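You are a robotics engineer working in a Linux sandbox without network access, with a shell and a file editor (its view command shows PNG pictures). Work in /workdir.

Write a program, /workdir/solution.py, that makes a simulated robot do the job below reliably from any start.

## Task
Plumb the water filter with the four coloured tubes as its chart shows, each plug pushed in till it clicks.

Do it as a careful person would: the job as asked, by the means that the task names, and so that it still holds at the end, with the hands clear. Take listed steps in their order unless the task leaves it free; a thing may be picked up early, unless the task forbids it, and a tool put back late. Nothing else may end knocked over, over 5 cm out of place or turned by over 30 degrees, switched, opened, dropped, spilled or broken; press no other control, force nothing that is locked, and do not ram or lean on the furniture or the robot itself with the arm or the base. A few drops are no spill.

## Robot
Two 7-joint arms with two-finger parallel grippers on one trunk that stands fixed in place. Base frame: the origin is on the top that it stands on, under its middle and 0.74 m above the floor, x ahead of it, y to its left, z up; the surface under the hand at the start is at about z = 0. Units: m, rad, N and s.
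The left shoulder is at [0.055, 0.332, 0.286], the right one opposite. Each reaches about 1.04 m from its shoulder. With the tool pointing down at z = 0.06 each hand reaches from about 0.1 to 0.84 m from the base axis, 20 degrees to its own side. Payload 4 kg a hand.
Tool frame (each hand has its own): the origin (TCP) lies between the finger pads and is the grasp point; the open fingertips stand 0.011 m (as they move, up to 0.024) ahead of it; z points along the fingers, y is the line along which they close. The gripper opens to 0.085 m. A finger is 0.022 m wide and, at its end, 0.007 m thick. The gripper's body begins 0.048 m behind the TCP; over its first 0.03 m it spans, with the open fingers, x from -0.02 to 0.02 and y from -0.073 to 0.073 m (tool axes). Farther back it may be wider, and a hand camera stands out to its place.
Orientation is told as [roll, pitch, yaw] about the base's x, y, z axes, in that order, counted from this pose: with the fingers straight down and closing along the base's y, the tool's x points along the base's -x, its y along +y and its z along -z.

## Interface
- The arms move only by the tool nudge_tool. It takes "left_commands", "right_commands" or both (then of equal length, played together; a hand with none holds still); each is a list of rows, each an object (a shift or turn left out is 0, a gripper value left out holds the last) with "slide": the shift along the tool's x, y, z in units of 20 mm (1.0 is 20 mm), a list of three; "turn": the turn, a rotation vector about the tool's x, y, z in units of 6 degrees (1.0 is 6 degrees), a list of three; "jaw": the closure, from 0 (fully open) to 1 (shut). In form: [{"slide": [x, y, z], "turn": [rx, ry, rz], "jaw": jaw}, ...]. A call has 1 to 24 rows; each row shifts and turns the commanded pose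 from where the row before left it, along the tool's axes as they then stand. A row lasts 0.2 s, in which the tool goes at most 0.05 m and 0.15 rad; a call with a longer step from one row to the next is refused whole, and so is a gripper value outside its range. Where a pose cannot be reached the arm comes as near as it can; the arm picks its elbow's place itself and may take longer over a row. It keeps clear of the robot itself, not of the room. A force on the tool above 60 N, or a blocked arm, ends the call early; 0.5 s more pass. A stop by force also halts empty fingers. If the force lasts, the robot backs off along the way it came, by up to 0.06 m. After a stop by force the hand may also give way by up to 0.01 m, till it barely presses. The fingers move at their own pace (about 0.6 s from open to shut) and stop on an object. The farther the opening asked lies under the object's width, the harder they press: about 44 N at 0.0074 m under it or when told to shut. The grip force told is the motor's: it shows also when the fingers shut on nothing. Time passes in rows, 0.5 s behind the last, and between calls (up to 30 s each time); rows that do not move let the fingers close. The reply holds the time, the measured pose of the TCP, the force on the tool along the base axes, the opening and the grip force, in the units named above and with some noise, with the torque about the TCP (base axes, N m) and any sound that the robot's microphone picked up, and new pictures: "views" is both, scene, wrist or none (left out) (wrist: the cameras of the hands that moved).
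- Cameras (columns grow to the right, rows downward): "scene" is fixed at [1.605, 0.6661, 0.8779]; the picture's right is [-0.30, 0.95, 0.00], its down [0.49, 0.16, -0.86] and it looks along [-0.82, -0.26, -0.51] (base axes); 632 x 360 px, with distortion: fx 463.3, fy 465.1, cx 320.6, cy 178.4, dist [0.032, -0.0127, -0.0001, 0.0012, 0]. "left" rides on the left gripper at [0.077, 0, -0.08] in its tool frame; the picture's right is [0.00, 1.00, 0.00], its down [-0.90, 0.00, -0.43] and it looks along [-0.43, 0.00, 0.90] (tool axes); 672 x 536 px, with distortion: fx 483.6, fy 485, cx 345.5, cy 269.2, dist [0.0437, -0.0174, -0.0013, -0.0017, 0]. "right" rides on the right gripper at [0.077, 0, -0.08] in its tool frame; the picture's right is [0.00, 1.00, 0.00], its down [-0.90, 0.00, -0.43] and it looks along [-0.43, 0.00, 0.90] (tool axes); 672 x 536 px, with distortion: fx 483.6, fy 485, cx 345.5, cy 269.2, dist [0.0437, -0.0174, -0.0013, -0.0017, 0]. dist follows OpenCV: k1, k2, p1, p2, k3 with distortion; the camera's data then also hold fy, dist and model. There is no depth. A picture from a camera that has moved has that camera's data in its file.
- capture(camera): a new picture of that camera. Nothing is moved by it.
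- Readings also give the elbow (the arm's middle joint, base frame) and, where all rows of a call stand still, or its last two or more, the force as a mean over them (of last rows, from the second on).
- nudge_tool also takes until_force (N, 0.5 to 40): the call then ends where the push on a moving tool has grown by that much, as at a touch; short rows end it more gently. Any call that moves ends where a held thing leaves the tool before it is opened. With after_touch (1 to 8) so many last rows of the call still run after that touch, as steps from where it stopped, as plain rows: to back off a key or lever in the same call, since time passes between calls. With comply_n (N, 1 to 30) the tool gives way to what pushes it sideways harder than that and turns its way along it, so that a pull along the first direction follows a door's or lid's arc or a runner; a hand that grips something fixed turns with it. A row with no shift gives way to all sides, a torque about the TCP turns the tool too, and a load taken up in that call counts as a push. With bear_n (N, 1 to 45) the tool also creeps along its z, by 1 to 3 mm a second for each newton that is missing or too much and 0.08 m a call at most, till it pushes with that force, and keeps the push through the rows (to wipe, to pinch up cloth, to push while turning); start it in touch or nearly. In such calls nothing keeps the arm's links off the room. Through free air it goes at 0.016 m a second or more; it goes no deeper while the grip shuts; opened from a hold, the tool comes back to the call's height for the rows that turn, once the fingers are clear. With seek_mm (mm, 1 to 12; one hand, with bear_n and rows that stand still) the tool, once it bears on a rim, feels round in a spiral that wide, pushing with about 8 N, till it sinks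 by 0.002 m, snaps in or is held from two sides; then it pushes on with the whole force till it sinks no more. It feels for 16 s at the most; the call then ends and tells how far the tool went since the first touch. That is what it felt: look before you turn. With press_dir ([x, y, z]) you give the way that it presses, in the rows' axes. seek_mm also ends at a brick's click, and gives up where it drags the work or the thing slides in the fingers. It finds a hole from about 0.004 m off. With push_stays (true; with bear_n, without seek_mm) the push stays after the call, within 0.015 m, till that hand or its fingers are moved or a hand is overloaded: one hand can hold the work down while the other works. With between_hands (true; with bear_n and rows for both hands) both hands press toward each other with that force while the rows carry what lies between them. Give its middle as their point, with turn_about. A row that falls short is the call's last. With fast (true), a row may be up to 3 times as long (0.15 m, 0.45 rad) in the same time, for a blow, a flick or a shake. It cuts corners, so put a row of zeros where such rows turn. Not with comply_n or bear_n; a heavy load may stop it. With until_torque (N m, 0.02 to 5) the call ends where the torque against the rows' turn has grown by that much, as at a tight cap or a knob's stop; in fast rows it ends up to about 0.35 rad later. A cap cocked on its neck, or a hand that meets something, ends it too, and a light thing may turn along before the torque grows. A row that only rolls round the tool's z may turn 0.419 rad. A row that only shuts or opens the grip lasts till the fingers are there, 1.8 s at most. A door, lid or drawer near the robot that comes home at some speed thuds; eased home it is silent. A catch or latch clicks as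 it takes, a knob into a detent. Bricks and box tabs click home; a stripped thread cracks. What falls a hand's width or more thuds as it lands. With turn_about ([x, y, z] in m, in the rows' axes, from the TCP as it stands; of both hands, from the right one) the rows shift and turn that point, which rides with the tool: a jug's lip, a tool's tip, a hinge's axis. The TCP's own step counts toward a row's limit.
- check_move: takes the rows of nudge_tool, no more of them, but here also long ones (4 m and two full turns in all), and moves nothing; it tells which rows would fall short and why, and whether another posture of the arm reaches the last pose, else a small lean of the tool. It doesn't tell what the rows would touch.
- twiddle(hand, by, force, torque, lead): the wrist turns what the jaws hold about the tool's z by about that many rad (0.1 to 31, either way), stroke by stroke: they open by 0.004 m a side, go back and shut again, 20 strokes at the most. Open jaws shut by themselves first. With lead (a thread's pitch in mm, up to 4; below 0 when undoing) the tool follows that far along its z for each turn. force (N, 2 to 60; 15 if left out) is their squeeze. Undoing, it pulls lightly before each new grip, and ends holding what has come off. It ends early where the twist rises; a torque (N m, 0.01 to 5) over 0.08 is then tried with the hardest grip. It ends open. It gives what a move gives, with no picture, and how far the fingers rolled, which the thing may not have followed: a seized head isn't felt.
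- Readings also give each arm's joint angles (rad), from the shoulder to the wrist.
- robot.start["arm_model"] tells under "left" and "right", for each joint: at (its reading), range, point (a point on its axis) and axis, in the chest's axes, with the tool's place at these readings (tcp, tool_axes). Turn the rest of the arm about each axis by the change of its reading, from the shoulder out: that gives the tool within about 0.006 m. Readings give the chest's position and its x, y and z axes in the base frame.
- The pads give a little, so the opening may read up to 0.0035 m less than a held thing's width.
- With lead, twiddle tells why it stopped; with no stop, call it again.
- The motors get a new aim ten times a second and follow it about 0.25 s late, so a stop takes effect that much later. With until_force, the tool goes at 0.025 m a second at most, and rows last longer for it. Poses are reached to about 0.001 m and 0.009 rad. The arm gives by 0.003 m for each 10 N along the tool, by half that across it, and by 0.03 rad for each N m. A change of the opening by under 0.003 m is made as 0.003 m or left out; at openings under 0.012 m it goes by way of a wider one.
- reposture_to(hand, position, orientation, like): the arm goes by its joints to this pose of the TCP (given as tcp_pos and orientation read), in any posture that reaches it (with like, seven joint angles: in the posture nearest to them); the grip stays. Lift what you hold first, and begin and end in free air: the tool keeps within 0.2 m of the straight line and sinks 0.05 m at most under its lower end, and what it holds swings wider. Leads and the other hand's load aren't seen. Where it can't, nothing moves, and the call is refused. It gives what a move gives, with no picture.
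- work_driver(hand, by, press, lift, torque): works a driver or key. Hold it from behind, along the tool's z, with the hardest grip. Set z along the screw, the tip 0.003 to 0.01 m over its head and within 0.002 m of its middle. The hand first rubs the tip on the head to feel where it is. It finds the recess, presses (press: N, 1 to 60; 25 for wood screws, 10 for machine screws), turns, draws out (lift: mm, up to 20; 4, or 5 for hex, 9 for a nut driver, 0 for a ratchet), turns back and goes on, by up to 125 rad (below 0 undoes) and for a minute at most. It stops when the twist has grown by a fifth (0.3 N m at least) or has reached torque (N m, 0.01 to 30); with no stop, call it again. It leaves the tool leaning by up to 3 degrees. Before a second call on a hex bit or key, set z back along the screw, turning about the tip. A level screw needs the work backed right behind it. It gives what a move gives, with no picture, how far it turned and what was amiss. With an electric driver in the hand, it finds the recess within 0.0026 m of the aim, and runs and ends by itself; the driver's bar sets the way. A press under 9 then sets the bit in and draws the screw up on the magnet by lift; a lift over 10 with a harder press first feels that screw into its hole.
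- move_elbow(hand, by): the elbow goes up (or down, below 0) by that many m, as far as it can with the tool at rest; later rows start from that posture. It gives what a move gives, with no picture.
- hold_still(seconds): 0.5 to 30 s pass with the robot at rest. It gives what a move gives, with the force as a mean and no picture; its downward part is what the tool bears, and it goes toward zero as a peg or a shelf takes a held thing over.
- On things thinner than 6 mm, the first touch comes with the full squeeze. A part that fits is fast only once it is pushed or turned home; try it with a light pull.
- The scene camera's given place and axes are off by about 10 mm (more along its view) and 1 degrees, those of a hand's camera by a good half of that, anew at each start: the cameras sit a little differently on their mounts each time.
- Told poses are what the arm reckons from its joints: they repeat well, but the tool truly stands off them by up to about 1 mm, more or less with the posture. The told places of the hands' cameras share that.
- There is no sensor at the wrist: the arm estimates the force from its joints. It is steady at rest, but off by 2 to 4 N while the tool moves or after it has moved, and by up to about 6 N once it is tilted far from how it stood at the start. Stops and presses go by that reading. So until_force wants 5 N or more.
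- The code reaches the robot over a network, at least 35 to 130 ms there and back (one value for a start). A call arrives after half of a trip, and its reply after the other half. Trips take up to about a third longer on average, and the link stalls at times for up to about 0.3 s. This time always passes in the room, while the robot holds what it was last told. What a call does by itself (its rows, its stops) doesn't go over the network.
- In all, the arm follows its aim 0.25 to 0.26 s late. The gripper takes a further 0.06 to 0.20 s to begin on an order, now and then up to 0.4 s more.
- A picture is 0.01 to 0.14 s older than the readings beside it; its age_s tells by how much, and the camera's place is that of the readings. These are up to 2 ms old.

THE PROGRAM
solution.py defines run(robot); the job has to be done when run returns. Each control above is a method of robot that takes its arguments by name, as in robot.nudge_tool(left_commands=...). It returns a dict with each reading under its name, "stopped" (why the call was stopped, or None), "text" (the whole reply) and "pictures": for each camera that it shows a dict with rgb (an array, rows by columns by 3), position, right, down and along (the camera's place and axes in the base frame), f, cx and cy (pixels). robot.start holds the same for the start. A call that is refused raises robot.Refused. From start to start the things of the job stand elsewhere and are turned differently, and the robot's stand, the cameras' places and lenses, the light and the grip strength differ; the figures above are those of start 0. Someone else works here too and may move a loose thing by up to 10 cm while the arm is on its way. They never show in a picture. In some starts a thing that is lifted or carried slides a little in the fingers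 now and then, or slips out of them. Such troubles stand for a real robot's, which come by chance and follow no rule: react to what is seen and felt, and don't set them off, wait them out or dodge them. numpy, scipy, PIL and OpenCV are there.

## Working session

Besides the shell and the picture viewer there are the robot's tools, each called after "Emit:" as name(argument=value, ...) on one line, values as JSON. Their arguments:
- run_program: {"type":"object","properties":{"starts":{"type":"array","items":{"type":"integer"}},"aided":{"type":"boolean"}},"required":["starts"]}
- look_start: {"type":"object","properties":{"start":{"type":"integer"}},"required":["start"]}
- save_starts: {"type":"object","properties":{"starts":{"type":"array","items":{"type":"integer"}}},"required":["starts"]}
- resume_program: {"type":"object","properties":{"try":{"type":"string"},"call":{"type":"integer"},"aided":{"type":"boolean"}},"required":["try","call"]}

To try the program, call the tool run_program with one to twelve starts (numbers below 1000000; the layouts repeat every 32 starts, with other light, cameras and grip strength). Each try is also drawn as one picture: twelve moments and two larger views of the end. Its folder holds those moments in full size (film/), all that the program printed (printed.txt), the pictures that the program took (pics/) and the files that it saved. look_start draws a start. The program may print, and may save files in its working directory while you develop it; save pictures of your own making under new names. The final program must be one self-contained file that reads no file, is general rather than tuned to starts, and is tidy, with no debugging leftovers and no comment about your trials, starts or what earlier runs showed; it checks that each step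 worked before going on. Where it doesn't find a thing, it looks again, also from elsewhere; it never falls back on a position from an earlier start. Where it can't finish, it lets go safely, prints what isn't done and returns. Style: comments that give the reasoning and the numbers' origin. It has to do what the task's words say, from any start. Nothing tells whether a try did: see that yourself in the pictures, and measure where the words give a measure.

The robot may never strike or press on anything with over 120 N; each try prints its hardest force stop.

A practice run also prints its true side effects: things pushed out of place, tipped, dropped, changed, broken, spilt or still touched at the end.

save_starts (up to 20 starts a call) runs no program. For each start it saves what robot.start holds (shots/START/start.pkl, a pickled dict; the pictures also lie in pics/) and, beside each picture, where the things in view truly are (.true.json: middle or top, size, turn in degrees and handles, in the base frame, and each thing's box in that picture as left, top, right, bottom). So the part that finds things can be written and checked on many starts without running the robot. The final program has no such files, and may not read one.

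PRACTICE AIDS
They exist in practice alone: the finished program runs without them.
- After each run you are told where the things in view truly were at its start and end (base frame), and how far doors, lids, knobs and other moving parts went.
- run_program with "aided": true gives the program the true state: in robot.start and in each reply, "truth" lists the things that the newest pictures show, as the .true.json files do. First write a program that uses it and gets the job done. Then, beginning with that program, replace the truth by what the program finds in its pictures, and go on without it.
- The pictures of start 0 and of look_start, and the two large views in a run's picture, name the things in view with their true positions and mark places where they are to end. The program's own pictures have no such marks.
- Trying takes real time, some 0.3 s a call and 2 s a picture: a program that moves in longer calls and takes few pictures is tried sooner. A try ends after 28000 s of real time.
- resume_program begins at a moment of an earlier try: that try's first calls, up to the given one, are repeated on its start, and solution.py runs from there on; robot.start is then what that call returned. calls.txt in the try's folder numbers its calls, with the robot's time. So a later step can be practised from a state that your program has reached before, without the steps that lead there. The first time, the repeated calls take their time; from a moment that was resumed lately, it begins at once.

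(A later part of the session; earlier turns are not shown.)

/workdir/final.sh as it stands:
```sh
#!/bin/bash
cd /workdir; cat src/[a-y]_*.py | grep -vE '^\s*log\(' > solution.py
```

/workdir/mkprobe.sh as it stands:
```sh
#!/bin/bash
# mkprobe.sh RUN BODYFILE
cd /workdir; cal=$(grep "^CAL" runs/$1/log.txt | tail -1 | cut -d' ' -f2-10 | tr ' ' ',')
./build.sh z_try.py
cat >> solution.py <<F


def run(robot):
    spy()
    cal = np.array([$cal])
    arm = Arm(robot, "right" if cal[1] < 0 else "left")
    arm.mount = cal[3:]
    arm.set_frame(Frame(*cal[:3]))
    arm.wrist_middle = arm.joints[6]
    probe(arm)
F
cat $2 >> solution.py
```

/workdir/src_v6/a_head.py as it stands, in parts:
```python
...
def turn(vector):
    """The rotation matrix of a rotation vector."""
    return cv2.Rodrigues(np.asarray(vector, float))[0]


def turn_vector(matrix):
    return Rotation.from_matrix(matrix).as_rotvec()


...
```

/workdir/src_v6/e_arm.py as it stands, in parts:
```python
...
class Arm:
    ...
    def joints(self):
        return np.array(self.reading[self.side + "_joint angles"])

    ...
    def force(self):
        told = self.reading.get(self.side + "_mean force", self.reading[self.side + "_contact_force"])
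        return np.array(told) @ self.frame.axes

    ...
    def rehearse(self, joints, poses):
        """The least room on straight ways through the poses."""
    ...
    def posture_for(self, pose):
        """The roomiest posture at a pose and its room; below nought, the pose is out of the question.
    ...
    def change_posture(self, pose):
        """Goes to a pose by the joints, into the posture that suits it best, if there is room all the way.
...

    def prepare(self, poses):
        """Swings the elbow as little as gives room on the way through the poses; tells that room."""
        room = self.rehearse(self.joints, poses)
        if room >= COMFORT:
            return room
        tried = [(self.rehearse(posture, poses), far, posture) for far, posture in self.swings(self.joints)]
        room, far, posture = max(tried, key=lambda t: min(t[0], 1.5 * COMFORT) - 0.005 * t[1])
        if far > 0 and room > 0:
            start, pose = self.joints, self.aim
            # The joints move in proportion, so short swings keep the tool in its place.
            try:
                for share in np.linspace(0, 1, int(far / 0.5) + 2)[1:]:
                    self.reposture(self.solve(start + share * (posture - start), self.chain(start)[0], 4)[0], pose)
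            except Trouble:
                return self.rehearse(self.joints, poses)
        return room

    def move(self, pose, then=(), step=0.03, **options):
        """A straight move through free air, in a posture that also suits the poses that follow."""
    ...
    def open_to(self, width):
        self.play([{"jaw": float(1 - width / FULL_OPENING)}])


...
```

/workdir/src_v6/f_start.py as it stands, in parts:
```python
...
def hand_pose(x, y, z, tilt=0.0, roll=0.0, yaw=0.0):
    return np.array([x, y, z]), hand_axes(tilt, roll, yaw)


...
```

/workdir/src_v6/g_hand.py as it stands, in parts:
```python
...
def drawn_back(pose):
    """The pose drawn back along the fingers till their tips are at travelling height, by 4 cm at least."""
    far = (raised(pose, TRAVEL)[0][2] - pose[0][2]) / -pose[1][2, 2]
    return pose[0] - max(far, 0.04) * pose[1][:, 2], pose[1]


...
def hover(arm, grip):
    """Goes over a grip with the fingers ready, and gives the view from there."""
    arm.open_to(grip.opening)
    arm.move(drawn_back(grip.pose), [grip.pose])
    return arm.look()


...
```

```bash
cd /workdir && python3 - <<'E'
p='src/e_arm.py'
s=open(p).read()
old='''    def prepare(self, poses):
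'''
new='''    def unwind(self):
        """Rows turn the short way, which may take the last joint to the far end of its range. A whole turn
        back from there would twist a tube into a curl, so it is made while the fingers are still empty."""
        posture, room = self.posture_for(self.aim)
        if room > 0 and abs(posture[6] - self.joints[6]) > 1.5 * np.pi:
            self.change_posture(self.aim)

    def prepare(self, poses):
'''
assert s.count(old)==1
open(p,'w').write(s.replace(old,new))
p='src/g_hand.py'
s=open(p).read()
old='''    arm.move(drawn_back(grip.pose), [grip.pose])
    if arm.rehearse('''
assert s.count(old)==1
open(p,'w').write(s.replace(old,'''    arm.move(drawn_back(grip.pose), [grip.pose])
    arm.unwind()
    if arm.rehearse('''))
E
cat > p_unw.py <<'E'


def probe(arm):
    arm.wrist_middle = arm.posture_for(hand_pose(0.1, 0.0, 0.1, 20))[0][6]
    arm.open_to(0.014)
    place = np.array([0.1416, -0.0498, 0.0924])
    axes = turn(turn_vector(np.array([[0.04, 1, 0], [1, -0.04, 0], [0, 0, -1.0]])))
    arm.move((place + 0.1 * Z, axes))
    arm.move((place, axes))
    print("hover", arm.joints.round(2))
    arm.unwind()
    print("no unwinding due", arm.joints.round(2))
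    for a in (90, 175, 185, 195, 205):
        pose = place, turn(np.radians(a) * Z) @ axes
        if arm.prepare([pose]) < arm.floor:
            print(a, "rows cannot")
            break
        arm.move(pose)
        posture, room = arm.posture_for(arm.aim)
        print(a, arm.joints.round(2), posture[6].round(2), round(room, 3))
        if room > 0 and abs(posture[6] - arm.joints[6]) > 4.7:
            arm.unwind()
            print("unwound", arm.joints.round(2), (1000 * (arm.pose[0] - place)).round(1), arm.force.round(1))
            break
E
./mkprobe.sh 056_start337 p_unw.py; grep -n "LOOK" runs/056_start337/log.txt | sed -n 8,12p; sed -n 44,52p runs/056_start337/calls.txt
```

```text
59:   . 46 LOOK
61:   . 48 LOOK
63:   . 50 LOOK
65:   . 52 LOOK
67:   . 54 LOOK
44 64.6 s reposture_to
45 65.8 s reposture_to
46 68.9 s nudge_tool
47 69.0 s capture
48 76.9 s nudge_tool
49 77.0 s capture
50 78.6 s nudge_tool
51 78.8 s capture
52 80.2 s nudge_tool
```

Emit:
resume_program(try="056_start337", call=51)

```text
start 337: the program ran to its end; ended at 126 s after 25 calls; force stops 0; side effects: none; picture: runs/067_start337/film.png
truly, at the start (base frame, m): red tube middle [0.705, 0.375, 0.007]; red tube plug middle [0.704, 0.492, 0.008], turned -16.0 degrees; red tube plug middle [0.726, 0.477, 0.008], turned 11.0 degrees; yellow tube middle [0.58, 0.154, 0.004]; yellow tube plug middle [0.478, 0.215, 0.008], turned 40.0 degrees; yellow tube plug middle [0.539, 0.266, 0.008], turned 40.0 degrees; green tube middle [0.782, 0.452, 0.004]; green tube plug middle [0.715, 0.552, 0.008], turned 17.0 degrees; green tube plug middle [0.792, 0.57, 0.008], turned 13.0 degrees; blue tube middle [0.665, 0.378, 0.004]; blue tube plug middle [0.552,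 0.413, 0.008], turned 52.0 degrees; blue tube plug middle [0.598, 0.48, 0.008], turned 52.0 degrees
truly, at the end (base frame, m): red tube middle [0.705, 0.375, 0.007]; red tube plug middle [0.704, 0.492, 0.008], turned -16.0 degrees; red tube plug middle [0.726, 0.477, 0.008], turned 11.0 degrees; yellow tube middle [0.58, 0.154, 0.004]; yellow tube plug middle [0.478, 0.215, 0.008], turned 40.0 degrees; yellow tube plug middle [0.539, 0.266, 0.008], turned 40.0 degrees; green tube middle [0.782, 0.452, 0.004]; green tube plug middle [0.715, 0.552, 0.008], turned 17.0 degrees; green tube plug middle [0.792, 0.57, 0.008], turned 13.0 degrees; blue tube middle [0.665, 0.378, 0.004]; blue tube plug middle [0.552, 0.413, 0.008], turned 52.0 degrees; blue tube plug middle [0.598, 0.48, 0.008], turned 52.0 degrees
hover [ 0.64  1.16  1.41  1.55 -1.15  1.44  0.11]
no unwinding due [ 0.64  1.16  1.41  1.55 -1.15  1.44  0.11]
90 [ 0.65  1.27  1.58  1.55 -1.28  1.59 -1.42] 3.06 -0.057
175 [ 0.65  1.35  1.69  1.55 -1.35  1.69 -2.88] 2.89 0.023
unwound [ 0.29  0.77  0.52  1.53 -0.43  0.96  2.85] [-0.3 -0.3  0.3] [ 0.2 -0.6 -1.2]
```

```bash
cd /workdir && ./final.sh; diff final_064.py solution.py; awk 'length>120' solution.py; python3 -c "import solution" && cp solution.py final_068.py && rm -rf src_v6 && cp -r src src_v6 && echo ok
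```

```text
850a851,857
>     def unwind(self):
>         """Rows turn the short way, which may take the last joint to the far end of its range. A whole turn
>         back from there would twist a tube into a curl, so it is made while the fingers are still empty."""
>         posture, room = self.posture_for(self.aim)
>         if room > 0 and abs(posture[6] - self.joints[6]) > 1.5 * np.pi:
>             self.change_posture(self.aim)
> 
1157a1165
>     arm.unwind()
ok
```

Emit:
run_program(starts=[448,449,450,451,452,453,454,455,456,457,458])

```text
start 448: the program ran to its end; ended at 586 s after 351 calls; force stops 0; side effects: none; picture: runs/068_start448/film.png
truly, at the start (base frame, m): red tube middle [0.749, 0.393, 0.004]; red tube plug middle [0.63, 0.399, 0.008], turned 68.0 degrees; red tube plug middle [0.66, 0.473, 0.008], turned 68.0 degrees; yellow tube middle [0.542, 0.228, 0.004]; yellow tube plug middle [0.423, 0.246, 0.008], turned 61.0 degrees; yellow tube plug middle [0.462, 0.317, 0.008], turned 61.0 degrees; green tube middle [0.835, 0.465, 0.004]; green tube plug middle [0.721, 0.501, 0.008], turned 53.0 degrees; green tube plug middle [0.77, 0.565, 0.008], turned 53.0 degrees; blue tube middle [0.654, 0.282, 0.004]; blue tube plug middle [0.538, 0.31, 0.008], turned 57.0 degrees; blue tube plug middle [0.582, 0.377, 0.008], turned 57.0 degrees
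truly, at the end (base frame, m): red tube middle [0.514, 0.308, 0.022]; red tube plug middle [0.374, 0.314, 0.04], turned 45.0 degrees; red tube plug middle [0.508, 0.448, 0.04], turned 45.0 degrees; yellow tube middle [0.559, 0.349, 0.024]; yellow tube plug middle [0.423, 0.363, 0.04], turned 45.0 degrees; yellow tube plug middle [0.545, 0.485, 0.04], turned 44.0 degrees; green tube middle [0.6, 0.391, 0.026]; green tube plug middle [0.46, 0.4, 0.04], turned 45.0 degrees; green tube plug middle [0.593, 0.533, 0.04], turned 45.0 degrees; blue tube middle [0.733, 0.516, 0.023]; blue tube plug middle [0.63, 0.569, 0.04], turned 44.0 degrees; blue tube plug middle [0.678, 0.618, 0.04], turned 45.0 degrees
All eight plugs have clicked and are home.

start 449: the program ran to its end; ended at 712 s after 410 calls; force stops 0; side effects: none; picture: runs/068_start449/film.png
truly, at the start (base frame, m): red tube middle [0.652, 0.287, 0.004]; red tube plug middle [0.557, 0.363, 0.008], turned 34.0 degrees; red tube plug middle [0.631, 0.404, 0.008], turned 29.0 degrees; yellow tube middle [0.501, 0.205, 0.004]; yellow tube plug middle [0.39, 0.249, 0.008], turned 49.0 degrees; yellow tube plug middle [0.443, 0.309, 0.008], turned 49.0 degrees; green tube middle [0.756, 0.376, 0.004]; green tube plug middle [0.656, 0.443, 0.008], turned 36.0 degrees; green tube plug middle [0.721, 0.491, 0.008], turned 36.0 degrees; blue tube middle [0.626, 0.309, 0.009]; blue tube plug middle [0.506, 0.306, 0.008], turned 69.0 degrees; blue tube plug middle [0.538, 0.397, 0.008], turned 64.0 degrees
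truly, at the end (base frame, m): red tube middle [0.515, 0.307, 0.025]; red tube plug middle [0.375, 0.314, 0.04], turned 45.0 degrees; red tube plug middle [0.508, 0.448, 0.04], turned 45.0 degrees; yellow tube middle [0.559, 0.349, 0.022]; yellow tube plug middle [0.423, 0.363, 0.04], turned 45.0 degrees; yellow tube plug middle [0.545, 0.485, 0.04], turned 45.0 degrees; green tube middle [0.6, 0.391, 0.028]; green tube plug middle [0.46, 0.4, 0.04], turned 45.0 degrees; green tube plug middle [0.593, 0.533, 0.04], turned 44.0 degrees; blue tube middle [0.728, 0.513, 0.022]; blue tube plug middle [0.63, 0.57, 0.04], turned 45.0 degrees; blue tube plug middle [0.678, 0.618, 0.04], turned 45.0 degrees
Setback: the fingers landed on something
All eight plugs have clicked and are home.

start 450: the program ran to its end; ended at 755 s after 437 calls; force stops 0; side effects: none; picture: runs/068_start450/film.png
truly, at the start (base frame, m): red tube middle [0.716, 0.403, 0.004]; red tube plug middle [0.604, 0.424, 0.008], turned 66.0 degrees; red tube plug middle [0.637, 0.497, 0.008], turned 66.0 degrees; yellow tube middle [0.579, 0.168, 0.004]; yellow tube plug middle [0.467, 0.211, 0.008], turned 49.0 degrees; yellow tube plug middle [0.52, 0.272, 0.008], turned 49.0 degrees; green tube middle [0.827, 0.421, 0.004]; green tube plug middle [0.718, 0.47, 0.008], turned 46.0 degrees; green tube plug middle [0.773, 0.528, 0.008], turned 46.0 degrees; blue tube middle [0.569, 0.299, 0.004]; blue tube plug middle [0.461, 0.35, 0.008], turned 45.0 degrees; blue tube plug middle [0.517, 0.407, 0.008], turned 45.0 degrees
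truly, at the end (base frame, m): red tube middle [0.51, 0.304, 0.022]; red tube plug middle [0.374, 0.314, 0.04], turned 45.0 degrees; red tube plug middle [0.508, 0.448, 0.04], turned 45.0 degrees; yellow tube middle [0.559, 0.349, 0.024]; yellow tube plug middle [0.423, 0.363, 0.04], turned 46.0 degrees; yellow tube plug middle [0.545, 0.485, 0.04], turned 44.0 degrees; green tube middle [0.6, 0.391, 0.027]; green tube plug middle [0.46, 0.4, 0.04], turned 45.0 degrees; green tube plug middle [0.593, 0.533, 0.04], turned 45.0 degrees; blue tube middle [0.733, 0.516, 0.023]; blue tube plug middle [0.63, 0.57, 0.04], turned 45.0 degrees; blue tube plug middle [0.678, 0.618, 0.04], turned 44.0 degrees
All eight plugs have clicked and are home.

start 451: the program ran to its end; ended at 687 s after 389 calls; force stops 0; side effects: none; picture: runs/068_start451/film.png
truly, at the start (base frame, m): red tube middle [0.674, 0.358, 0.004]; red tube plug middle [0.596, 0.449, 0.008], turned 21.0 degrees; red tube plug middle [0.671, 0.478, 0.008], turned 21.0 degrees; yellow tube middle [0.654, 0.226, 0.004]; yellow tube plug middle [0.539, 0.257, 0.008], turned 55.0 degrees; yellow tube plug middle [0.584, 0.323, 0.008], turned 55.0 degrees; green tube middle [0.788, 0.475, 0.004]; green tube plug middle [0.684, 0.535, 0.008], turned 41.0 degrees; green tube plug middle [0.744, 0.587, 0.008], turned 41.0 degrees; blue tube middle [0.584, 0.267, 0.008]; blue tube plug middle [0.48, 0.323, 0.008], turned 39.0 degrees; blue tube plug middle [0.542, 0.374, 0.008], turned 40.0 degrees
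truly, at the end (base frame, m): red tube middle [0.515, 0.307, 0.022]; red tube plug middle [0.375, 0.314, 0.04], turned 46.0 degrees; red tube plug middle [0.508, 0.448, 0.04], turned 44.0 degrees; yellow tube middle [0.56, 0.349, 0.028]; yellow tube plug middle [0.545, 0.485, 0.04], turned -136.0 degrees; yellow tube plug middle [0.423, 0.363, 0.04], turned -134.0 degrees; green tube middle [0.6, 0.391, 0.027]; green tube plug middle [0.46, 0.4, 0.04], turned 45.0 degrees; green tube plug middle [0.593, 0.533, 0.04], turned 45.0 degrees; blue tube middle [0.733, 0.521, 0.029]; blue tube plug middle [0.63, 0.57, 0.04], turned 45.0 degrees; blue tube plug middle [0.678, 0.618, 0.04], turned 45.0 degrees
All eight plugs have clicked and are home.

start 452: the program ran to its end; ended at 710 s after 430 calls; force stops 0; side effects: none; picture: runs/068_start452/film.png
truly, at the start (base frame, m): red tube middle [0.706, 0.415, 0.004]; red tube plug middle [0.595, 0.457, 0.008], turned 50.0 degrees; red tube plug middle [0.646, 0.518, 0.008], turned 50.0 degrees; yellow tube middle [0.542, 0.214, 0.004]; yellow tube plug middle [0.426, 0.244, 0.008], turned 56.0 degrees; yellow tube plug middle [0.471, 0.31, 0.008], turned 56.0 degrees; green tube middle [0.792, 0.508, 0.004]; green tube plug middle [0.683, 0.557, 0.008], turned 46.0 degrees; green tube plug middle [0.738, 0.615, 0.008], turned 46.0 degrees; blue tube middle [0.643, 0.308, 0.004]; blue tube plug middle [0.525, 0.331, 0.008], turned 59.0 degrees; blue tube plug middle [0.566, 0.4, 0.008], turned 59.0 degrees
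truly, at the end (base frame, m): red tube middle [0.515, 0.307, 0.026]; red tube plug middle [0.375, 0.314, 0.04], turned 46.0 degrees; red tube plug middle [0.508, 0.448, 0.04], turned 44.0 degrees; yellow tube middle [0.562, 0.358, 0.034]; green tube middle [0.599, 0.392, 0.022]; green tube plug middle [0.593, 0.533, 0.04], turned 45.0 degrees; blue tube middle [0.733, 0.517, 0.023]; blue tube plug middle [0.63, 0.57, 0.04], turned 45.0 degrees; blue tube plug middle [0.678, 0.618, 0.04], turned 45.0 degrees; chrome dome cover middle [0.86, 0.705, 0.016], turned 45.0 degrees; new cartridge middle [0.939, 0.655, 0.039], turned 45.0 degrees; worn cartridge middle [0.826, 0.782, 0.039], turned 45.0 degrees; brass ring nut middle [1.037, 0.663, 0.008], turned 45.0 degrees
Setback: stopped in row 10 (left hand): the force on the tool changed by as much as was asked; the commanded pose now lies on the row's line, as far along as the tool got
All eight plugs have clicked and are home.

start 453: the program ran to its end; ended at 617 s after 350 calls; force stops 0; side effects: none; picture: runs/068_start453/film.png
truly, at the start (base frame, m): red tube middle [0.725, 0.349, 0.004]; red tube plug middle [0.617, 0.401, 0.008], turned 44.0 degrees; red tube plug middle [0.675, 0.457, 0.008], turned 45.0 degrees; yellow tube middle [0.563, 0.141, 0.004]; yellow tube plug middle [0.46, 0.201, 0.008], turned 40.0 degrees; yellow tube plug middle [0.521, 0.253, 0.008], turned 40.0 degrees; green tube middle [0.837, 0.379, 0.004]; green tube plug middle [0.717, 0.388, 0.008], turned 66.0 degrees; green tube plug middle [0.752, 0.465, 0.008], turned 64.0 degrees; blue tube middle [0.574, 0.274, 0.004]; blue tube plug middle [0.493, 0.365, 0.008], turned 19.0 degrees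; blue tube plug middle [0.568, 0.392, 0.008], turned 19.0 degrees
truly, at the end (base frame, m): red tube middle [0.515, 0.307, 0.025]; red tube plug middle [0.375, 0.314, 0.04], turned 46.0 degrees; red tube plug middle [0.508, 0.448, 0.04], turned 45.0 degrees; yellow tube middle [0.558, 0.349, 0.022]; yellow tube plug middle [0.423, 0.363, 0.04], turned 45.0 degrees; yellow tube plug middle [0.545, 0.485, 0.04], turned 45.0 degrees; green tube middle [0.6, 0.391, 0.028]; green tube plug middle [0.46, 0.4, 0.04], turned 45.0 degrees; green tube plug middle [0.593, 0.533, 0.04], turned 45.0 degrees; blue tube middle [0.737, 0.52, 0.023]; blue tube plug middle [0.63, 0.57, 0.04], turned 44.0 degrees; blue tube plug middle [0.678, 0.618, 0.04], turned 45.0 degrees
All eight plugs have clicked and are home.

start 454: the program ran to its end; ended at 658 s after 394 calls; force stops 0; side effects: none; picture: runs/068_start454/film.png
truly, at the start (base frame, m): red tube middle [0.659, 0.378, 0.007]; red tube plug middle [0.57, 0.459, 0.008], turned 24.0 degrees; red tube plug middle [0.644, 0.491, 0.008], turned 24.0 degrees; yellow tube middle [0.493, 0.21, 0.004]; yellow tube plug middle [0.384, 0.259, 0.008], turned 46.0 degrees; yellow tube plug middle [0.439, 0.317, 0.008], turned 46.0 degrees; green tube middle [0.791, 0.328, 0.004]; green tube plug middle [0.693, 0.398, 0.008], turned 35.0 degrees; green tube plug middle [0.759, 0.444, 0.008], turned 35.0 degrees; blue tube middle [0.583, 0.296, 0.004]; blue tube plug middle [0.483, 0.361, 0.008], turned 38.0 degrees; blue tube plug middle [0.546, 0.409, 0.008], turned 38.0 degrees
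truly, at the end (base frame, m): red tube middle [0.518, 0.311, 0.025]; red tube plug middle [0.375, 0.314, 0.04], turned 46.0 degrees; red tube plug middle [0.508, 0.448, 0.04], turned 45.0 degrees; yellow tube middle [0.558, 0.349, 0.022]; yellow tube plug middle [0.423, 0.363, 0.04], turned 45.0 degrees; yellow tube plug middle [0.545, 0.485, 0.04], turned 44.0 degrees; green tube middle [0.6, 0.391, 0.027]; green tube plug middle [0.46, 0.4, 0.04], turned 45.0 degrees; green tube plug middle [0.593, 0.533, 0.04], turned 45.0 degrees; blue tube middle [0.733, 0.516, 0.023]; blue tube plug middle [0.63, 0.57, 0.04], turned 45.0 degrees; blue tube plug middle [0.678, 0.618, 0.04], turned 45.0 degrees
All eight plugs have clicked and are home.

start 455: the program ran to its end; ended at 712 s after 405 calls; force stops 0; side effects: none; picture: runs/068_start455/film.png
truly, at the start (base frame, m): red tube middle [0.672, 0.296, 0.006]; red tube plug middle [0.566, 0.346, 0.008], turned 46.0 degrees; red tube plug middle [0.61, 0.398, 0.008], turned 49.0 degrees; yellow tube middle [0.516, 0.154, 0.004]; yellow tube plug middle [0.433, 0.241, 0.008], turned 24.0 degrees; yellow tube plug middle [0.506, 0.274, 0.008], turned 24.0 degrees; green tube middle [0.787, 0.459, 0.004]; green tube plug middle [0.7, 0.542, 0.008], turned 27.0 degrees; green tube plug middle [0.772, 0.578, 0.008], turned 27.0 degrees; blue tube middle [0.6, 0.302, 0.004]; blue tube plug middle [0.492, 0.352, 0.008], turned 44.0 degrees; blue tube plug middle [0.547, 0.41, 0.008], turned 46.0 degrees
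truly, at the end (base frame, m): red tube middle [0.516, 0.308, 0.028]; red tube plug middle [0.508, 0.448, 0.04], turned -136.0 degrees; red tube plug middle [0.375, 0.314, 0.04], turned -134.0 degrees; yellow tube middle [0.563, 0.355, 0.022]; yellow tube plug middle [0.424, 0.363, 0.04], turned 46.0 degrees; yellow tube plug middle [0.545, 0.484, 0.04], turned 45.0 degrees; green tube middle [0.598, 0.389, 0.028]; green tube plug middle [0.46, 0.4, 0.04], turned 45.0 degrees; green tube plug middle [0.593, 0.533, 0.04], turned 45.0 degrees; blue tube middle [0.733, 0.516, 0.023]; blue tube plug middle [0.63, 0.569, 0.04], turned 44.0 degrees; blue tube plug middle [0.679, 0.618, 0.04], turned 45.0 degrees
All eight plugs have clicked and are home.

start 456: the program ran to its end; ended at 624 s after 374 calls; force stops 0; side effects: none; picture: runs/068_start456/film.png
truly, at the start (base frame, m): red tube middle [0.401, -0.7, 0.004]; red tube plug middle [0.438, -0.586, 0.008], turned -37.0 degrees; red tube plug middle [0.501, -0.634, 0.008], turned -37.0 degrees; yellow tube middle [0.173, -0.486, 0.004]; yellow tube plug middle [0.271, -0.419, 0.008], turned -75.0 degrees; yellow tube plug middle [0.292, -0.496, 0.008], turned -75.0 degrees; green tube middle [0.583, -0.789, 0.004]; green tube plug middle [0.566, -0.67, 0.008], turned -11.0 degrees; green tube plug middle [0.644, -0.686, 0.008], turned -11.0 degrees; blue tube middle [0.344, -0.544, 0.004]; blue tube plug middle [0.37, -0.427, 0.008], turned -32.0 degrees; blue tube plug middle [0.438, -0.47, 0.008], turned -32.0 degrees
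truly, at the end (base frame, m): red tube middle [0.343, -0.479, 0.022]; red tube plug middle [0.35, -0.339, 0.04], turned -45.0 degrees; red tube plug middle [0.483, -0.473, 0.04], turned -45.0 degrees; yellow tube middle [0.384, -0.524, 0.023]; yellow tube plug middle [0.399, -0.388, 0.04], turned -45.0 degrees; yellow tube plug middle [0.52, -0.509, 0.04], turned -45.0 degrees; green tube middle [0.427, -0.565, 0.026]; green tube plug middle [0.435, -0.425, 0.04], turned -45.0 degrees; green tube plug middle [0.568, -0.558, 0.04], turned -45.0 degrees; blue tube middle [0.55, -0.696, 0.023]; blue tube plug middle [0.605, -0.594, 0.04], turned -45.0 degrees; blue tube plug middle [0.654, -0.643, 0.04], turned -45.0 degrees
All eight plugs have clicked and are home.

start 457: the program ran to its end; ended at 670 s after 394 calls; force stops 0; side effects: none; picture: runs/068_start457/film.png
truly, at the start (base frame, m): red tube middle [0.715, 0.396, 0.004]; red tube plug middle [0.6, 0.431, 0.008], turned 54.0 degrees; red tube plug middle [0.648, 0.495, 0.008], turned 54.0 degrees; yellow tube middle [0.499, 0.162, 0.004]; yellow tube plug middle [0.392, 0.216, 0.008], turned 43.0 degrees; yellow tube plug middle [0.451, 0.271, 0.008], turned 43.0 degrees; green tube middle [0.822, 0.459, 0.004]; green tube plug middle [0.719, 0.52, 0.008], turned 40.0 degrees; green tube plug middle [0.78, 0.571, 0.008], turned 40.0 degrees; blue tube middle [0.59, 0.303, 0.004]; blue tube plug middle [0.477, 0.343, 0.008], turned 51.0 degrees; blue tube plug middle [0.528, 0.405, 0.008], turned 51.0 degrees
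truly, at the end (base frame, m): red tube middle [0.515, 0.307, 0.025]; red tube plug middle [0.375, 0.314, 0.04], turned 45.0 degrees; red tube plug middle [0.508, 0.448, 0.04], turned 44.0 degrees; yellow tube middle [0.556, 0.346, 0.022]; yellow tube plug middle [0.423, 0.363, 0.04], turned 45.0 degrees; yellow tube plug middle [0.545, 0.484, 0.04], turned 44.0 degrees; green tube middle [0.604, 0.395, 0.027]; green tube plug middle [0.46, 0.4, 0.04], turned 45.0 degrees; green tube plug middle [0.593, 0.533, 0.04], turned 45.0 degrees; blue tube middle [0.693, 0.497, 0.035]; blue tube plug middle [0.63, 0.569, 0.04], turned 44.0 degrees; blue tube plug middle [0.678, 0.618, 0.04], turned 44.0 degrees
All eight plugs have clicked and are home.

start 458: the program ran to its end; ended at 647 s after 379 calls; force stops 0; side effects: none; picture: runs/068_start458/film.png
truly, at the start (base frame, m): red tube middle [0.362, -0.597, 0.004]; red tube plug middle [0.41, -0.487, 0.008], turned -43.0 degrees; red tube plug middle [0.469, -0.542, 0.008], turned -43.0 degrees; yellow tube middle [0.202, -0.475, 0.004]; yellow tube plug middle [0.286, -0.39, 0.008], turned -65.0 degrees; yellow tube plug middle [0.321, -0.463, 0.008], turned -65.0 degrees; green tube middle [0.562, -0.684, 0.004]; green tube plug middle [0.587, -0.567, 0.008], turned -31.0 degrees; green tube plug middle [0.655, -0.609, 0.008], turned -31.0 degrees; blue tube middle [0.414, -0.542, 0.008]; blue tube plug middle [0.461, -0.434, 0.008], turned -46.0 degrees; blue tube plug middle [0.517, -0.491, 0.008], turned -45.0 degrees
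truly, at the end (base frame, m): red tube middle [0.378, -0.444, 0.022]; red tube plug middle [0.385, -0.304, 0.04], turned -45.0 degrees; red tube plug middle [0.518, -0.437, 0.04], turned -46.0 degrees; yellow tube middle [0.42, -0.488, 0.024]; yellow tube plug middle [0.434, -0.353, 0.04], turned -45.0 degrees; yellow tube plug middle [0.555, -0.474, 0.04], turned -45.0 degrees; green tube middle [0.462, -0.53, 0.026]; green tube plug middle [0.471, -0.39, 0.04], turned -44.0 degrees; green tube plug middle [0.603, -0.522, 0.04], turned -45.0 degrees; blue tube middle [0.591, -0.663, 0.028]; blue tube plug middle [0.64, -0.559, 0.04], turned -45.0 degrees; blue tube plug middle [0.689, -0.608, 0.04], turned -45.0 degrees
All eight plugs have clicked and are home.
```

Emit:
run_program(starts=[459,460,461,462,463,464,465,466,467,468,469])

```text
start 459: the program ran to its end; ended at 646 s after 390 calls; force stops 0; side effects: none; picture: runs/069_start459/film.png
truly, at the start (base frame, m): red tube middle [0.672, 0.386, 0.006]; red tube plug middle [0.579, 0.461, 0.008], turned 32.0 degrees; red tube plug middle [0.647, 0.503, 0.008], turned 32.0 degrees; yellow tube middle [0.508, 0.208, 0.004]; yellow tube plug middle [0.404, 0.266, 0.008], turned 41.0 degrees; yellow tube plug middle [0.464, 0.319, 0.008], turned 41.0 degrees; green tube middle [0.762, 0.473, 0.004]; green tube plug middle [0.666, 0.546, 0.008], turned 33.0 degrees; green tube plug middle [0.733, 0.59, 0.008], turned 33.0 degrees; blue tube middle [0.694, 0.313, 0.004]; blue tube plug middle [0.586, 0.366, 0.008], turned 44.0 degrees; blue tube plug middle [0.644, 0.421, 0.008], turned 44.0 degrees
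truly, at the end (base frame, m): red tube middle [0.515, 0.307, 0.022]; red tube plug middle [0.375, 0.314, 0.04], turned 46.0 degrees; red tube plug middle [0.508, 0.447, 0.04], turned 44.0 degrees; yellow tube middle [0.559, 0.349, 0.024]; yellow tube plug middle [0.423, 0.363, 0.04], turned 45.0 degrees; yellow tube plug middle [0.545, 0.485, 0.04], turned 45.0 degrees; green tube middle [0.6, 0.391, 0.027]; green tube plug middle [0.46, 0.4, 0.04], turned 45.0 degrees; green tube plug middle [0.593, 0.533, 0.04], turned 44.0 degrees; blue tube middle [0.733, 0.516, 0.023]; blue tube plug middle [0.63, 0.569, 0.04], turned 44.0 degrees; blue tube plug middle [0.678, 0.618, 0.04], turned 45.0 degrees
All eight plugs have clicked and are home.

start 460: the program ran to its end; ended at 721 s after 441 calls; force stops 0; side effects: none; picture: runs/069_start460/film.png
truly, at the start (base frame, m): red tube middle [0.431, -0.695, 0.004]; red tube plug middle [0.448, -0.577, 0.008], turned -27.0 degrees; red tube plug middle [0.519, -0.614, 0.008], turned -27.0 degrees; yellow tube middle [0.193, -0.512, 0.004]; yellow tube plug middle [0.254, -0.409, 0.008], turned -50.0 degrees; yellow tube plug middle [0.305, -0.47, 0.008], turned -50.0 degrees; green tube middle [0.5, -0.779, 0.004]; green tube plug middle [0.561, -0.676, 0.008], turned -50.0 degrees; green tube plug middle [0.612, -0.737, 0.008], turned -50.0 degrees; blue tube middle [0.338, -0.548, 0.004]; blue tube plug middle [0.368, -0.433, 0.008], turned -35.0 degrees; blue tube plug middle [0.434, -0.478, 0.008], turned -35.0 degrees
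truly, at the end (base frame, m): red tube middle [0.343, -0.479, 0.022]; red tube plug middle [0.35, -0.339, 0.04], turned -45.0 degrees; red tube plug middle [0.483, -0.473, 0.04], turned -45.0 degrees; yellow tube middle [0.384, -0.524, 0.024]; yellow tube plug middle [0.399, -0.388, 0.04], turned -45.0 degrees; yellow tube plug middle [0.52, -0.509, 0.04], turned -45.0 degrees; green tube middle [0.427, -0.565, 0.027]; green tube plug middle [0.435, -0.425, 0.04], turned -45.0 degrees; green tube plug middle [0.568, -0.558, 0.04], turned -45.0 degrees; blue tube middle [0.551, -0.697, 0.023]; blue tube plug middle [0.605, -0.594, 0.04], turned -46.0 degrees; blue tube plug middle [0.654, -0.643, 0.04], turned -45.0 degrees
All eight plugs have clicked and are home.

start 461: the program ran to its end; ended at 763 s after 467 calls; force stops 0; side effects: none; picture: runs/069_start461/film.png
truly, at the start (base frame, m): red tube middle [0.683, 0.365, 0.004]; red tube plug middle [0.588, 0.438, 0.008], turned 33.0 degrees; red tube plug middle [0.655, 0.481, 0.008], turned 33.0 degrees; yellow tube middle [0.607, 0.202, 0.006]; yellow tube plug middle [0.519, 0.277, 0.008], turned 30.0 degrees; yellow tube plug middle [0.566, 0.312, 0.008], turned 39.0 degrees; green tube middle [0.76, 0.466, 0.004]; green tube plug middle [0.671, 0.546, 0.008], turned 29.0 degrees; green tube plug middle [0.741, 0.584, 0.008], turned 29.0 degrees; blue tube middle [0.521, 0.266, 0.004]; blue tube plug middle [0.437, 0.352, 0.008], turned 25.0 degrees; blue tube plug middle [0.51, 0.386, 0.008], turned 25.0 degrees
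truly, at the end (base frame, m): red tube middle [0.518, 0.31, 0.023]; red tube plug middle [0.375, 0.314, 0.04], turned 46.0 degrees; red tube plug middle [0.508, 0.448, 0.04], turned 44.0 degrees; yellow tube middle [0.549, 0.351, 0.033]; yellow tube plug middle [0.545, 0.484, 0.04], turned -136.0 degrees; yellow tube plug middle [0.423, 0.363, 0.04], turned 46.0 degrees; green tube middle [0.6, 0.391, 0.027]; green tube plug middle [0.46, 0.4, 0.04], turned 45.0 degrees; green tube plug middle [0.593, 0.533, 0.04], turned 45.0 degrees; blue tube middle [0.733, 0.516, 0.023]; blue tube plug middle [0.63, 0.569, 0.04], turned 44.0 degrees
Setback: the plug has moved
All eight plugs have clicked and are home.

start 462: the program ran to its end; ended at 632 s after 365 calls; force stops 0; side effects: none; picture: runs/069_start462/film.png
truly, at the start (base frame, m): red tube middle [0.495, -0.635, 0.004]; red tube plug middle [0.534, -0.522, 0.008], turned -39.0 degrees; red tube plug middle [0.597, -0.572, 0.008], turned -39.0 degrees; yellow tube middle [0.269, -0.578, 0.004]; yellow tube plug middle [0.317, -0.47, 0.008], turned -44.0 degrees; yellow tube plug middle [0.376, -0.524, 0.008], turned -44.0 degrees; green tube middle [0.543, -0.749, 0.004]; green tube plug middle [0.59, -0.639, 0.008], turned -43.0 degrees; green tube plug middle [0.649, -0.693, 0.008], turned -43.0 degrees; blue tube middle [0.336, -0.487, 0.004]; blue tube plug middle [0.393, -0.382, 0.008], turned -48.0 degrees; blue tube plug middle [0.446, -0.442, 0.008], turned -49.0 degrees
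truly, at the end (base frame, m): red tube middle [0.374, -0.437, 0.021]; red tube plug middle [0.385, -0.304, 0.04], turned -44.0 degrees; red tube plug middle [0.518, -0.437, 0.04], turned -46.0 degrees; yellow tube middle [0.42, -0.474, 0.027]; yellow tube plug middle [0.434, -0.353, 0.04], turned -45.0 degrees; yellow tube plug middle [0.555, -0.474, 0.04], turned -47.0 degrees; green tube middle [0.461, -0.524, 0.035]; green tube plug middle [0.471, -0.39, 0.04], turned -44.0 degrees; green tube plug middle [0.603, -0.522, 0.04], turned -46.0 degrees; blue tube middle [0.585, -0.661, 0.023]; blue tube plug middle [0.64, -0.559, 0.04], turned -45.0 degrees; blue tube plug middle [0.689, -0.608, 0.04], turned -46.0 degrees
All eight plugs have clicked and are home.

start 463: the program ran to its end; ended at 570 s after 342 calls; force stops 0; side effects: none; picture: runs/069_start463/film.png
truly, at the start (base frame, m): red tube middle [0.74, 0.403, 0.004]; red tube plug middle [0.621, 0.418, 0.008], turned 63.0 degrees; red tube plug middle [0.657, 0.49, 0.008], turned 63.0 degrees; yellow tube middle [0.623, 0.195, 0.005]; yellow tube plug middle [0.512, 0.244, 0.008], turned 47.0 degrees; yellow tube plug middle [0.57, 0.3, 0.008], turned 47.0 degrees; green tube middle [0.815, 0.366, 0.005]; green tube plug middle [0.698, 0.397, 0.008], turned 54.0 degrees; green tube plug middle [0.758, 0.478, 0.008], turned 45.0 degrees; blue tube middle [0.572, 0.263, 0.004]; blue tube plug middle [0.478, 0.337, 0.008], turned 32.0 degrees; blue tube plug middle [0.547, 0.379, 0.008], turned 32.0 degrees
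truly, at the end (base frame, m): red tube middle [0.515, 0.307, 0.024]; red tube plug middle [0.375, 0.314, 0.04], turned 46.0 degrees; red tube plug middle [0.508, 0.448, 0.04], turned 44.0 degrees; yellow tube middle [0.559, 0.35, 0.023]; yellow tube plug middle [0.423, 0.363, 0.04], turned 46.0 degrees; yellow tube plug middle [0.545, 0.485, 0.04], turned 44.0 degrees; green tube middle [0.603, 0.395, 0.023]; green tube plug middle [0.461, 0.4, 0.04], turned 45.0 degrees; green tube plug middle [0.593, 0.533, 0.04], turned 44.0 degrees; blue tube middle [0.692, 0.497, 0.033]; blue tube plug middle [0.629, 0.569, 0.04], turned 44.0 degrees; blue tube plug middle [0.678, 0.618, 0.04], turned 44.0 degrees
All eight plugs have clicked and are home.

start 464: the program ran to its end; ended at 625 s after 394 calls; force stops 0; side effects: none; picture: runs/069_start464/film.png
truly, at the start (base frame, m): red tube middle [0.467, -0.626, 0.004]; red tube plug middle [0.497, -0.511, 0.008], turned -34.0 degrees; red tube plug middle [0.563, -0.555, 0.008], turned -34.0 degrees; yellow tube middle [0.315, -0.432, 0.004]; yellow tube plug middle [0.323, -0.313, 0.008], turned -23.0 degrees; yellow tube plug middle [0.396, -0.345, 0.008], turned -23.0 degrees; green tube middle [0.402, -0.748, 0.003]; green tube plug middle [0.439, -0.634, 0.008], turned -38.0 degrees; green tube plug middle [0.504, -0.684, 0.008], turned -38.0 degrees; blue tube middle [0.343, -0.571, 0.004]; blue tube plug middle [0.381, -0.458, 0.008], turned -38.0 degrees; blue tube plug middle [0.444, -0.507, 0.008], turned -38.0 degrees
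truly, at the end (base frame, m): red tube middle [0.378, -0.444, 0.022]; red tube plug middle [0.385, -0.304, 0.04], turned -44.0 degrees; yellow tube middle [0.424, -0.487, 0.042]; yellow tube plug middle [0.434, -0.353, 0.04], turned -44.0 degrees; yellow tube plug middle [0.555, -0.474, 0.04], turned -45.0 degrees; green tube middle [0.463, -0.53, 0.025]; green tube plug middle [0.603, -0.522, 0.04], turned -45.0 degrees; blue tube middle [0.587, -0.664, 0.023]; blue tube plug middle [0.64, -0.56, 0.04], turned -45.0 degrees; blue tube plug middle [0.689, -0.608, 0.04], turned -45.0 degrees; chrome dome cover middle [0.776, -0.79, 0.016], turned -45.0 degrees; new cartridge middle [0.725, -0.868, 0.039], turned -45.0 degrees; worn cartridge middle [0.853, -0.755, 0.039], turned -45.0 degrees; brass ring nut middle [0.733, -0.967, 0.008], turned -45.0 degrees
All eight plugs have clicked and are home.

start 465: the program ran to its end; ended at 1097 s after 671 calls; force stops 0; side effects: none; picture: runs/069_start465/film.png
truly, at the start (base frame, m): red tube middle [0.705, 0.375, 0.007]; red tube plug middle [0.704, 0.492, 0.008], turned -16.0 degrees; red tube plug middle [0.726, 0.477, 0.008], turned 11.0 degrees; yellow tube middle [0.58, 0.154, 0.004]; yellow tube plug middle [0.478, 0.215, 0.008], turned 40.0 degrees; yellow tube plug middle [0.539, 0.266, 0.008], turned 40.0 degrees; green tube middle [0.782, 0.452, 0.004]; green tube plug middle [0.715, 0.552, 0.008], turned 17.0 degrees; green tube plug middle [0.792, 0.57, 0.008], turned 13.0 degrees; blue tube middle [0.665, 0.378, 0.004]; blue tube plug middle [0.552, 0.413, 0.008], turned 52.0 degrees; blue tube plug middle [0.598, 0.48, 0.008], turned 52.0 degrees
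truly, at the end (base frame, m): red tube middle [0.524, 0.32, 0.024]; red tube plug middle [0.375, 0.315, 0.04], turned 46.0 degrees; red tube plug middle [0.508, 0.448, 0.04], turned 44.0 degrees; yellow tube middle [0.548, 0.341, 0.03]; yellow tube plug middle [0.423, 0.363, 0.04], turned 45.0 degrees; yellow tube plug middle [0.545, 0.484, 0.04], turned 44.0 degrees; green tube middle [0.589, 0.383, 0.027]; green tube plug middle [0.46, 0.4, 0.04], turned 45.0 degrees; green tube plug middle [0.593, 0.533, 0.04], turned 44.0 degrees; blue tube middle [0.733, 0.516, 0.023]; blue tube plug middle [0.63, 0.569, 0.04], turned 44.0 degrees; blue tube plug middle [0.678, 0.618, 0.04], turned 45.0 degrees
Setback: no room for the fingers on the tube
Setback: the fingers missed
Setback: the fingers landed on something
Setback: no room for the fingers on the tube
Setback: no room for the fingers on the tube
Setback: no room for the fingers on the tube
Setback: the fingers landed on something
Setback: no room for the fingers on the tube
Setback: no room for the fingers on the tube
Setback: no room for the fingers on the tube
Setback: the fingers missed
All eight plugs have clicked and are home.

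start 466: the program ran to its end; ended at 660 s after 414 calls; force stops 0; side effects: none; picture: runs/069_start466/film.png
truly, at the start (base frame, m): red tube middle [0.672, 0.414, 0.004]; red tube plug middle [0.557, 0.447, 0.008], turned 54.0 degrees; red tube plug middle [0.604, 0.512, 0.008], turned 54.0 degrees; yellow tube middle [0.516, 0.145, 0.004]; yellow tube plug middle [0.429, 0.228, 0.008], turned 27.0 degrees; yellow tube plug middle [0.501, 0.264, 0.008], turned 27.0 degrees; green tube middle [0.786, 0.471, 0.004]; green tube plug middle [0.708, 0.562, 0.008], turned 21.0 degrees; green tube plug middle [0.782, 0.591, 0.008], turned 21.0 degrees; blue tube middle [0.702, 0.346, 0.006]; blue tube plug middle [0.592, 0.39, 0.008], turned 48.0 degrees; blue tube plug middle [0.642, 0.45, 0.008], turned 49.0 degrees
truly, at the end (base frame, m): red tube middle [0.517, 0.309, 0.022]; yellow tube middle [0.559, 0.348, 0.028]; yellow tube plug middle [0.545, 0.485, 0.04], turned 45.0 degrees; green tube middle [0.6, 0.392, 0.024]; green tube plug middle [0.593, 0.533, 0.04], turned 44.0 degrees; blue tube middle [0.733, 0.516, 0.023]; blue tube plug middle [0.63, 0.569, 0.04], turned 45.0 degrees; blue tube plug middle [0.678, 0.618, 0.04], turned 44.0 degrees; chrome dome cover middle [0.861, 0.705, 0.016], turned 45.0 degrees; new cartridge middle [0.939, 0.655, 0.039], turned 45.0 degrees; worn cartridge middle [0.826, 0.782, 0.039], turned 45.0 degrees; brass ring nut middle [1.037, 0.663, 0.008], turned 45.0 degrees
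All eight plugs have clicked and are home.

start 467: the program ran to its end; ended at 690 s after 411 calls; force stops 0; side effects: none; picture: runs/069_start467/film.png
truly, at the start (base frame, m): red tube middle [0.716, 0.377, 0.004]; red tube plug middle [0.606, 0.423, 0.008], turned 47.0 degrees; red tube plug middle [0.66, 0.483, 0.008], turned 48.0 degrees; yellow tube middle [0.498, 0.183, 0.004]; yellow tube plug middle [0.387, 0.228, 0.008], turned 48.0 degrees; yellow tube plug middle [0.44, 0.288, 0.008], turned 48.0 degrees; green tube middle [0.732, 0.396, 0.006]; green tube plug middle [0.63, 0.464, 0.008], turned 37.0 degrees; green tube plug middle [0.698, 0.508, 0.008], turned 38.0 degrees; blue tube middle [0.628, 0.299, 0.004]; blue tube plug middle [0.515, 0.339, 0.008], turned 51.0 degrees; blue tube plug middle [0.566, 0.401, 0.008], turned 51.0 degrees
truly, at the end (base frame, m): red tube middle [0.511, 0.315, 0.026]; red tube plug middle [0.375, 0.314, 0.04], turned 46.0 degrees; red tube plug middle [0.508, 0.448, 0.04], turned 44.0 degrees; yellow tube middle [0.555, 0.346, 0.021]; yellow tube plug middle [0.423, 0.363, 0.04], turned 45.0 degrees; yellow tube plug middle [0.545, 0.485, 0.04], turned 45.0 degrees; green tube middle [0.582, 0.386, 0.034]; green tube plug middle [0.46, 0.4, 0.04], turned 46.0 degrees; green tube plug middle [0.593, 0.533, 0.04], turned 44.0 degrees; blue tube middle [0.733, 0.516, 0.023]; blue tube plug middle [0.63, 0.57, 0.04], turned 45.0 degrees; blue tube plug middle [0.678, 0.618, 0.04], turned 44.0 degrees
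Setback: the plug has moved
All eight plugs have clicked and are home.

start 468: the program ran to its end; ended at 619 s after 383 calls; force stops 0; side effects: none; picture: runs/069_start468/film.png
truly, at the start (base frame, m): red tube middle [0.648, 0.388, 0.004]; red tube plug middle [0.572, 0.48, 0.008], turned 20.0 degrees; red tube plug middle [0.647, 0.508, 0.008], turned 20.0 degrees; yellow tube middle [0.482, 0.206, 0.004]; yellow tube plug middle [0.39, 0.283, 0.008], turned 30.0 degrees; yellow tube plug middle [0.459, 0.323, 0.008], turned 30.0 degrees; green tube middle [0.827, 0.505, 0.004]; green tube plug middle [0.711, 0.535, 0.008], turned 56.0 degrees; green tube plug middle [0.755, 0.602, 0.008], turned 56.0 degrees; blue tube middle [0.574, 0.286, 0.004]; blue tube plug middle [0.495, 0.376, 0.008], turned 22.0 degrees; blue tube plug middle [0.57, 0.406, 0.008], turned 22.0 degrees
truly, at the end (base frame, m): red tube middle [0.514, 0.308, 0.022]; red tube plug middle [0.374, 0.314, 0.04], turned 45.0 degrees; red tube plug middle [0.508, 0.448, 0.04], turned 45.0 degrees; yellow tube middle [0.559, 0.349, 0.024]; yellow tube plug middle [0.423, 0.363, 0.04], turned 46.0 degrees; yellow tube plug middle [0.545, 0.485, 0.04], turned 44.0 degrees; green tube middle [0.6, 0.392, 0.026]; green tube plug middle [0.46, 0.4, 0.04], turned 45.0 degrees; green tube plug middle [0.593, 0.533, 0.04], turned 45.0 degrees; blue tube middle [0.733, 0.516, 0.023]; blue tube plug middle [0.63, 0.57, 0.04], turned 45.0 degrees; blue tube plug middle [0.678, 0.618, 0.04], turned 45.0 degrees
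All eight plugs have clicked and are home.

start 469: the program ran to its end; ended at 711 s after 431 calls; force stops 0; side effects: none; picture: runs/069_start469/film.png
truly, at the start (base frame, m): red tube middle [0.418, -0.683, 0.004]; red tube plug middle [0.456, -0.57, 0.008], turned -38.0 degrees; red tube plug middle [0.519, -0.62, 0.008], turned -38.0 degrees; yellow tube middle [0.24, -0.578, 0.006]; yellow tube plug middle [0.3, -0.477, 0.008], turned -50.0 degrees; yellow tube plug middle [0.345, -0.526, 0.008], turned -43.0 degrees; green tube middle [0.524, -0.813, 0.004]; green tube plug middle [0.517, -0.693, 0.008], turned -16.0 degrees; green tube plug middle [0.594, -0.716, 0.008], turned -16.0 degrees; blue tube middle [0.322, -0.56, 0.006]; blue tube plug middle [0.361, -0.438, 0.008], turned -50.0 degrees; blue tube plug middle [0.41, -0.501, 0.008], turned -51.0 degrees
truly, at the end (base frame, m): red tube middle [0.343, -0.481, 0.027]; red tube plug middle [0.35, -0.339, 0.04], turned -45.0 degrees; red tube plug middle [0.483, -0.473, 0.04], turned -45.0 degrees; yellow tube middle [0.384, -0.523, 0.022]; yellow tube plug middle [0.399, -0.388, 0.04], turned -44.0 degrees; yellow tube plug middle [0.52, -0.509, 0.04], turned -45.0 degrees; green tube middle [0.427, -0.565, 0.024]; green tube plug middle [0.435, -0.425, 0.04], turned -45.0 degrees; green tube plug middle [0.568, -0.557, 0.04], turned -46.0 degrees; blue tube middle [0.577, -0.715, 0.028]; blue tube plug middle [0.605, -0.594, 0.04], turned -45.0 degrees; blue tube plug middle [0.654, -0.643, 0.04], turned -45.0 degrees
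Setback: the plug has moved
All eight plugs have clicked and are home.
```

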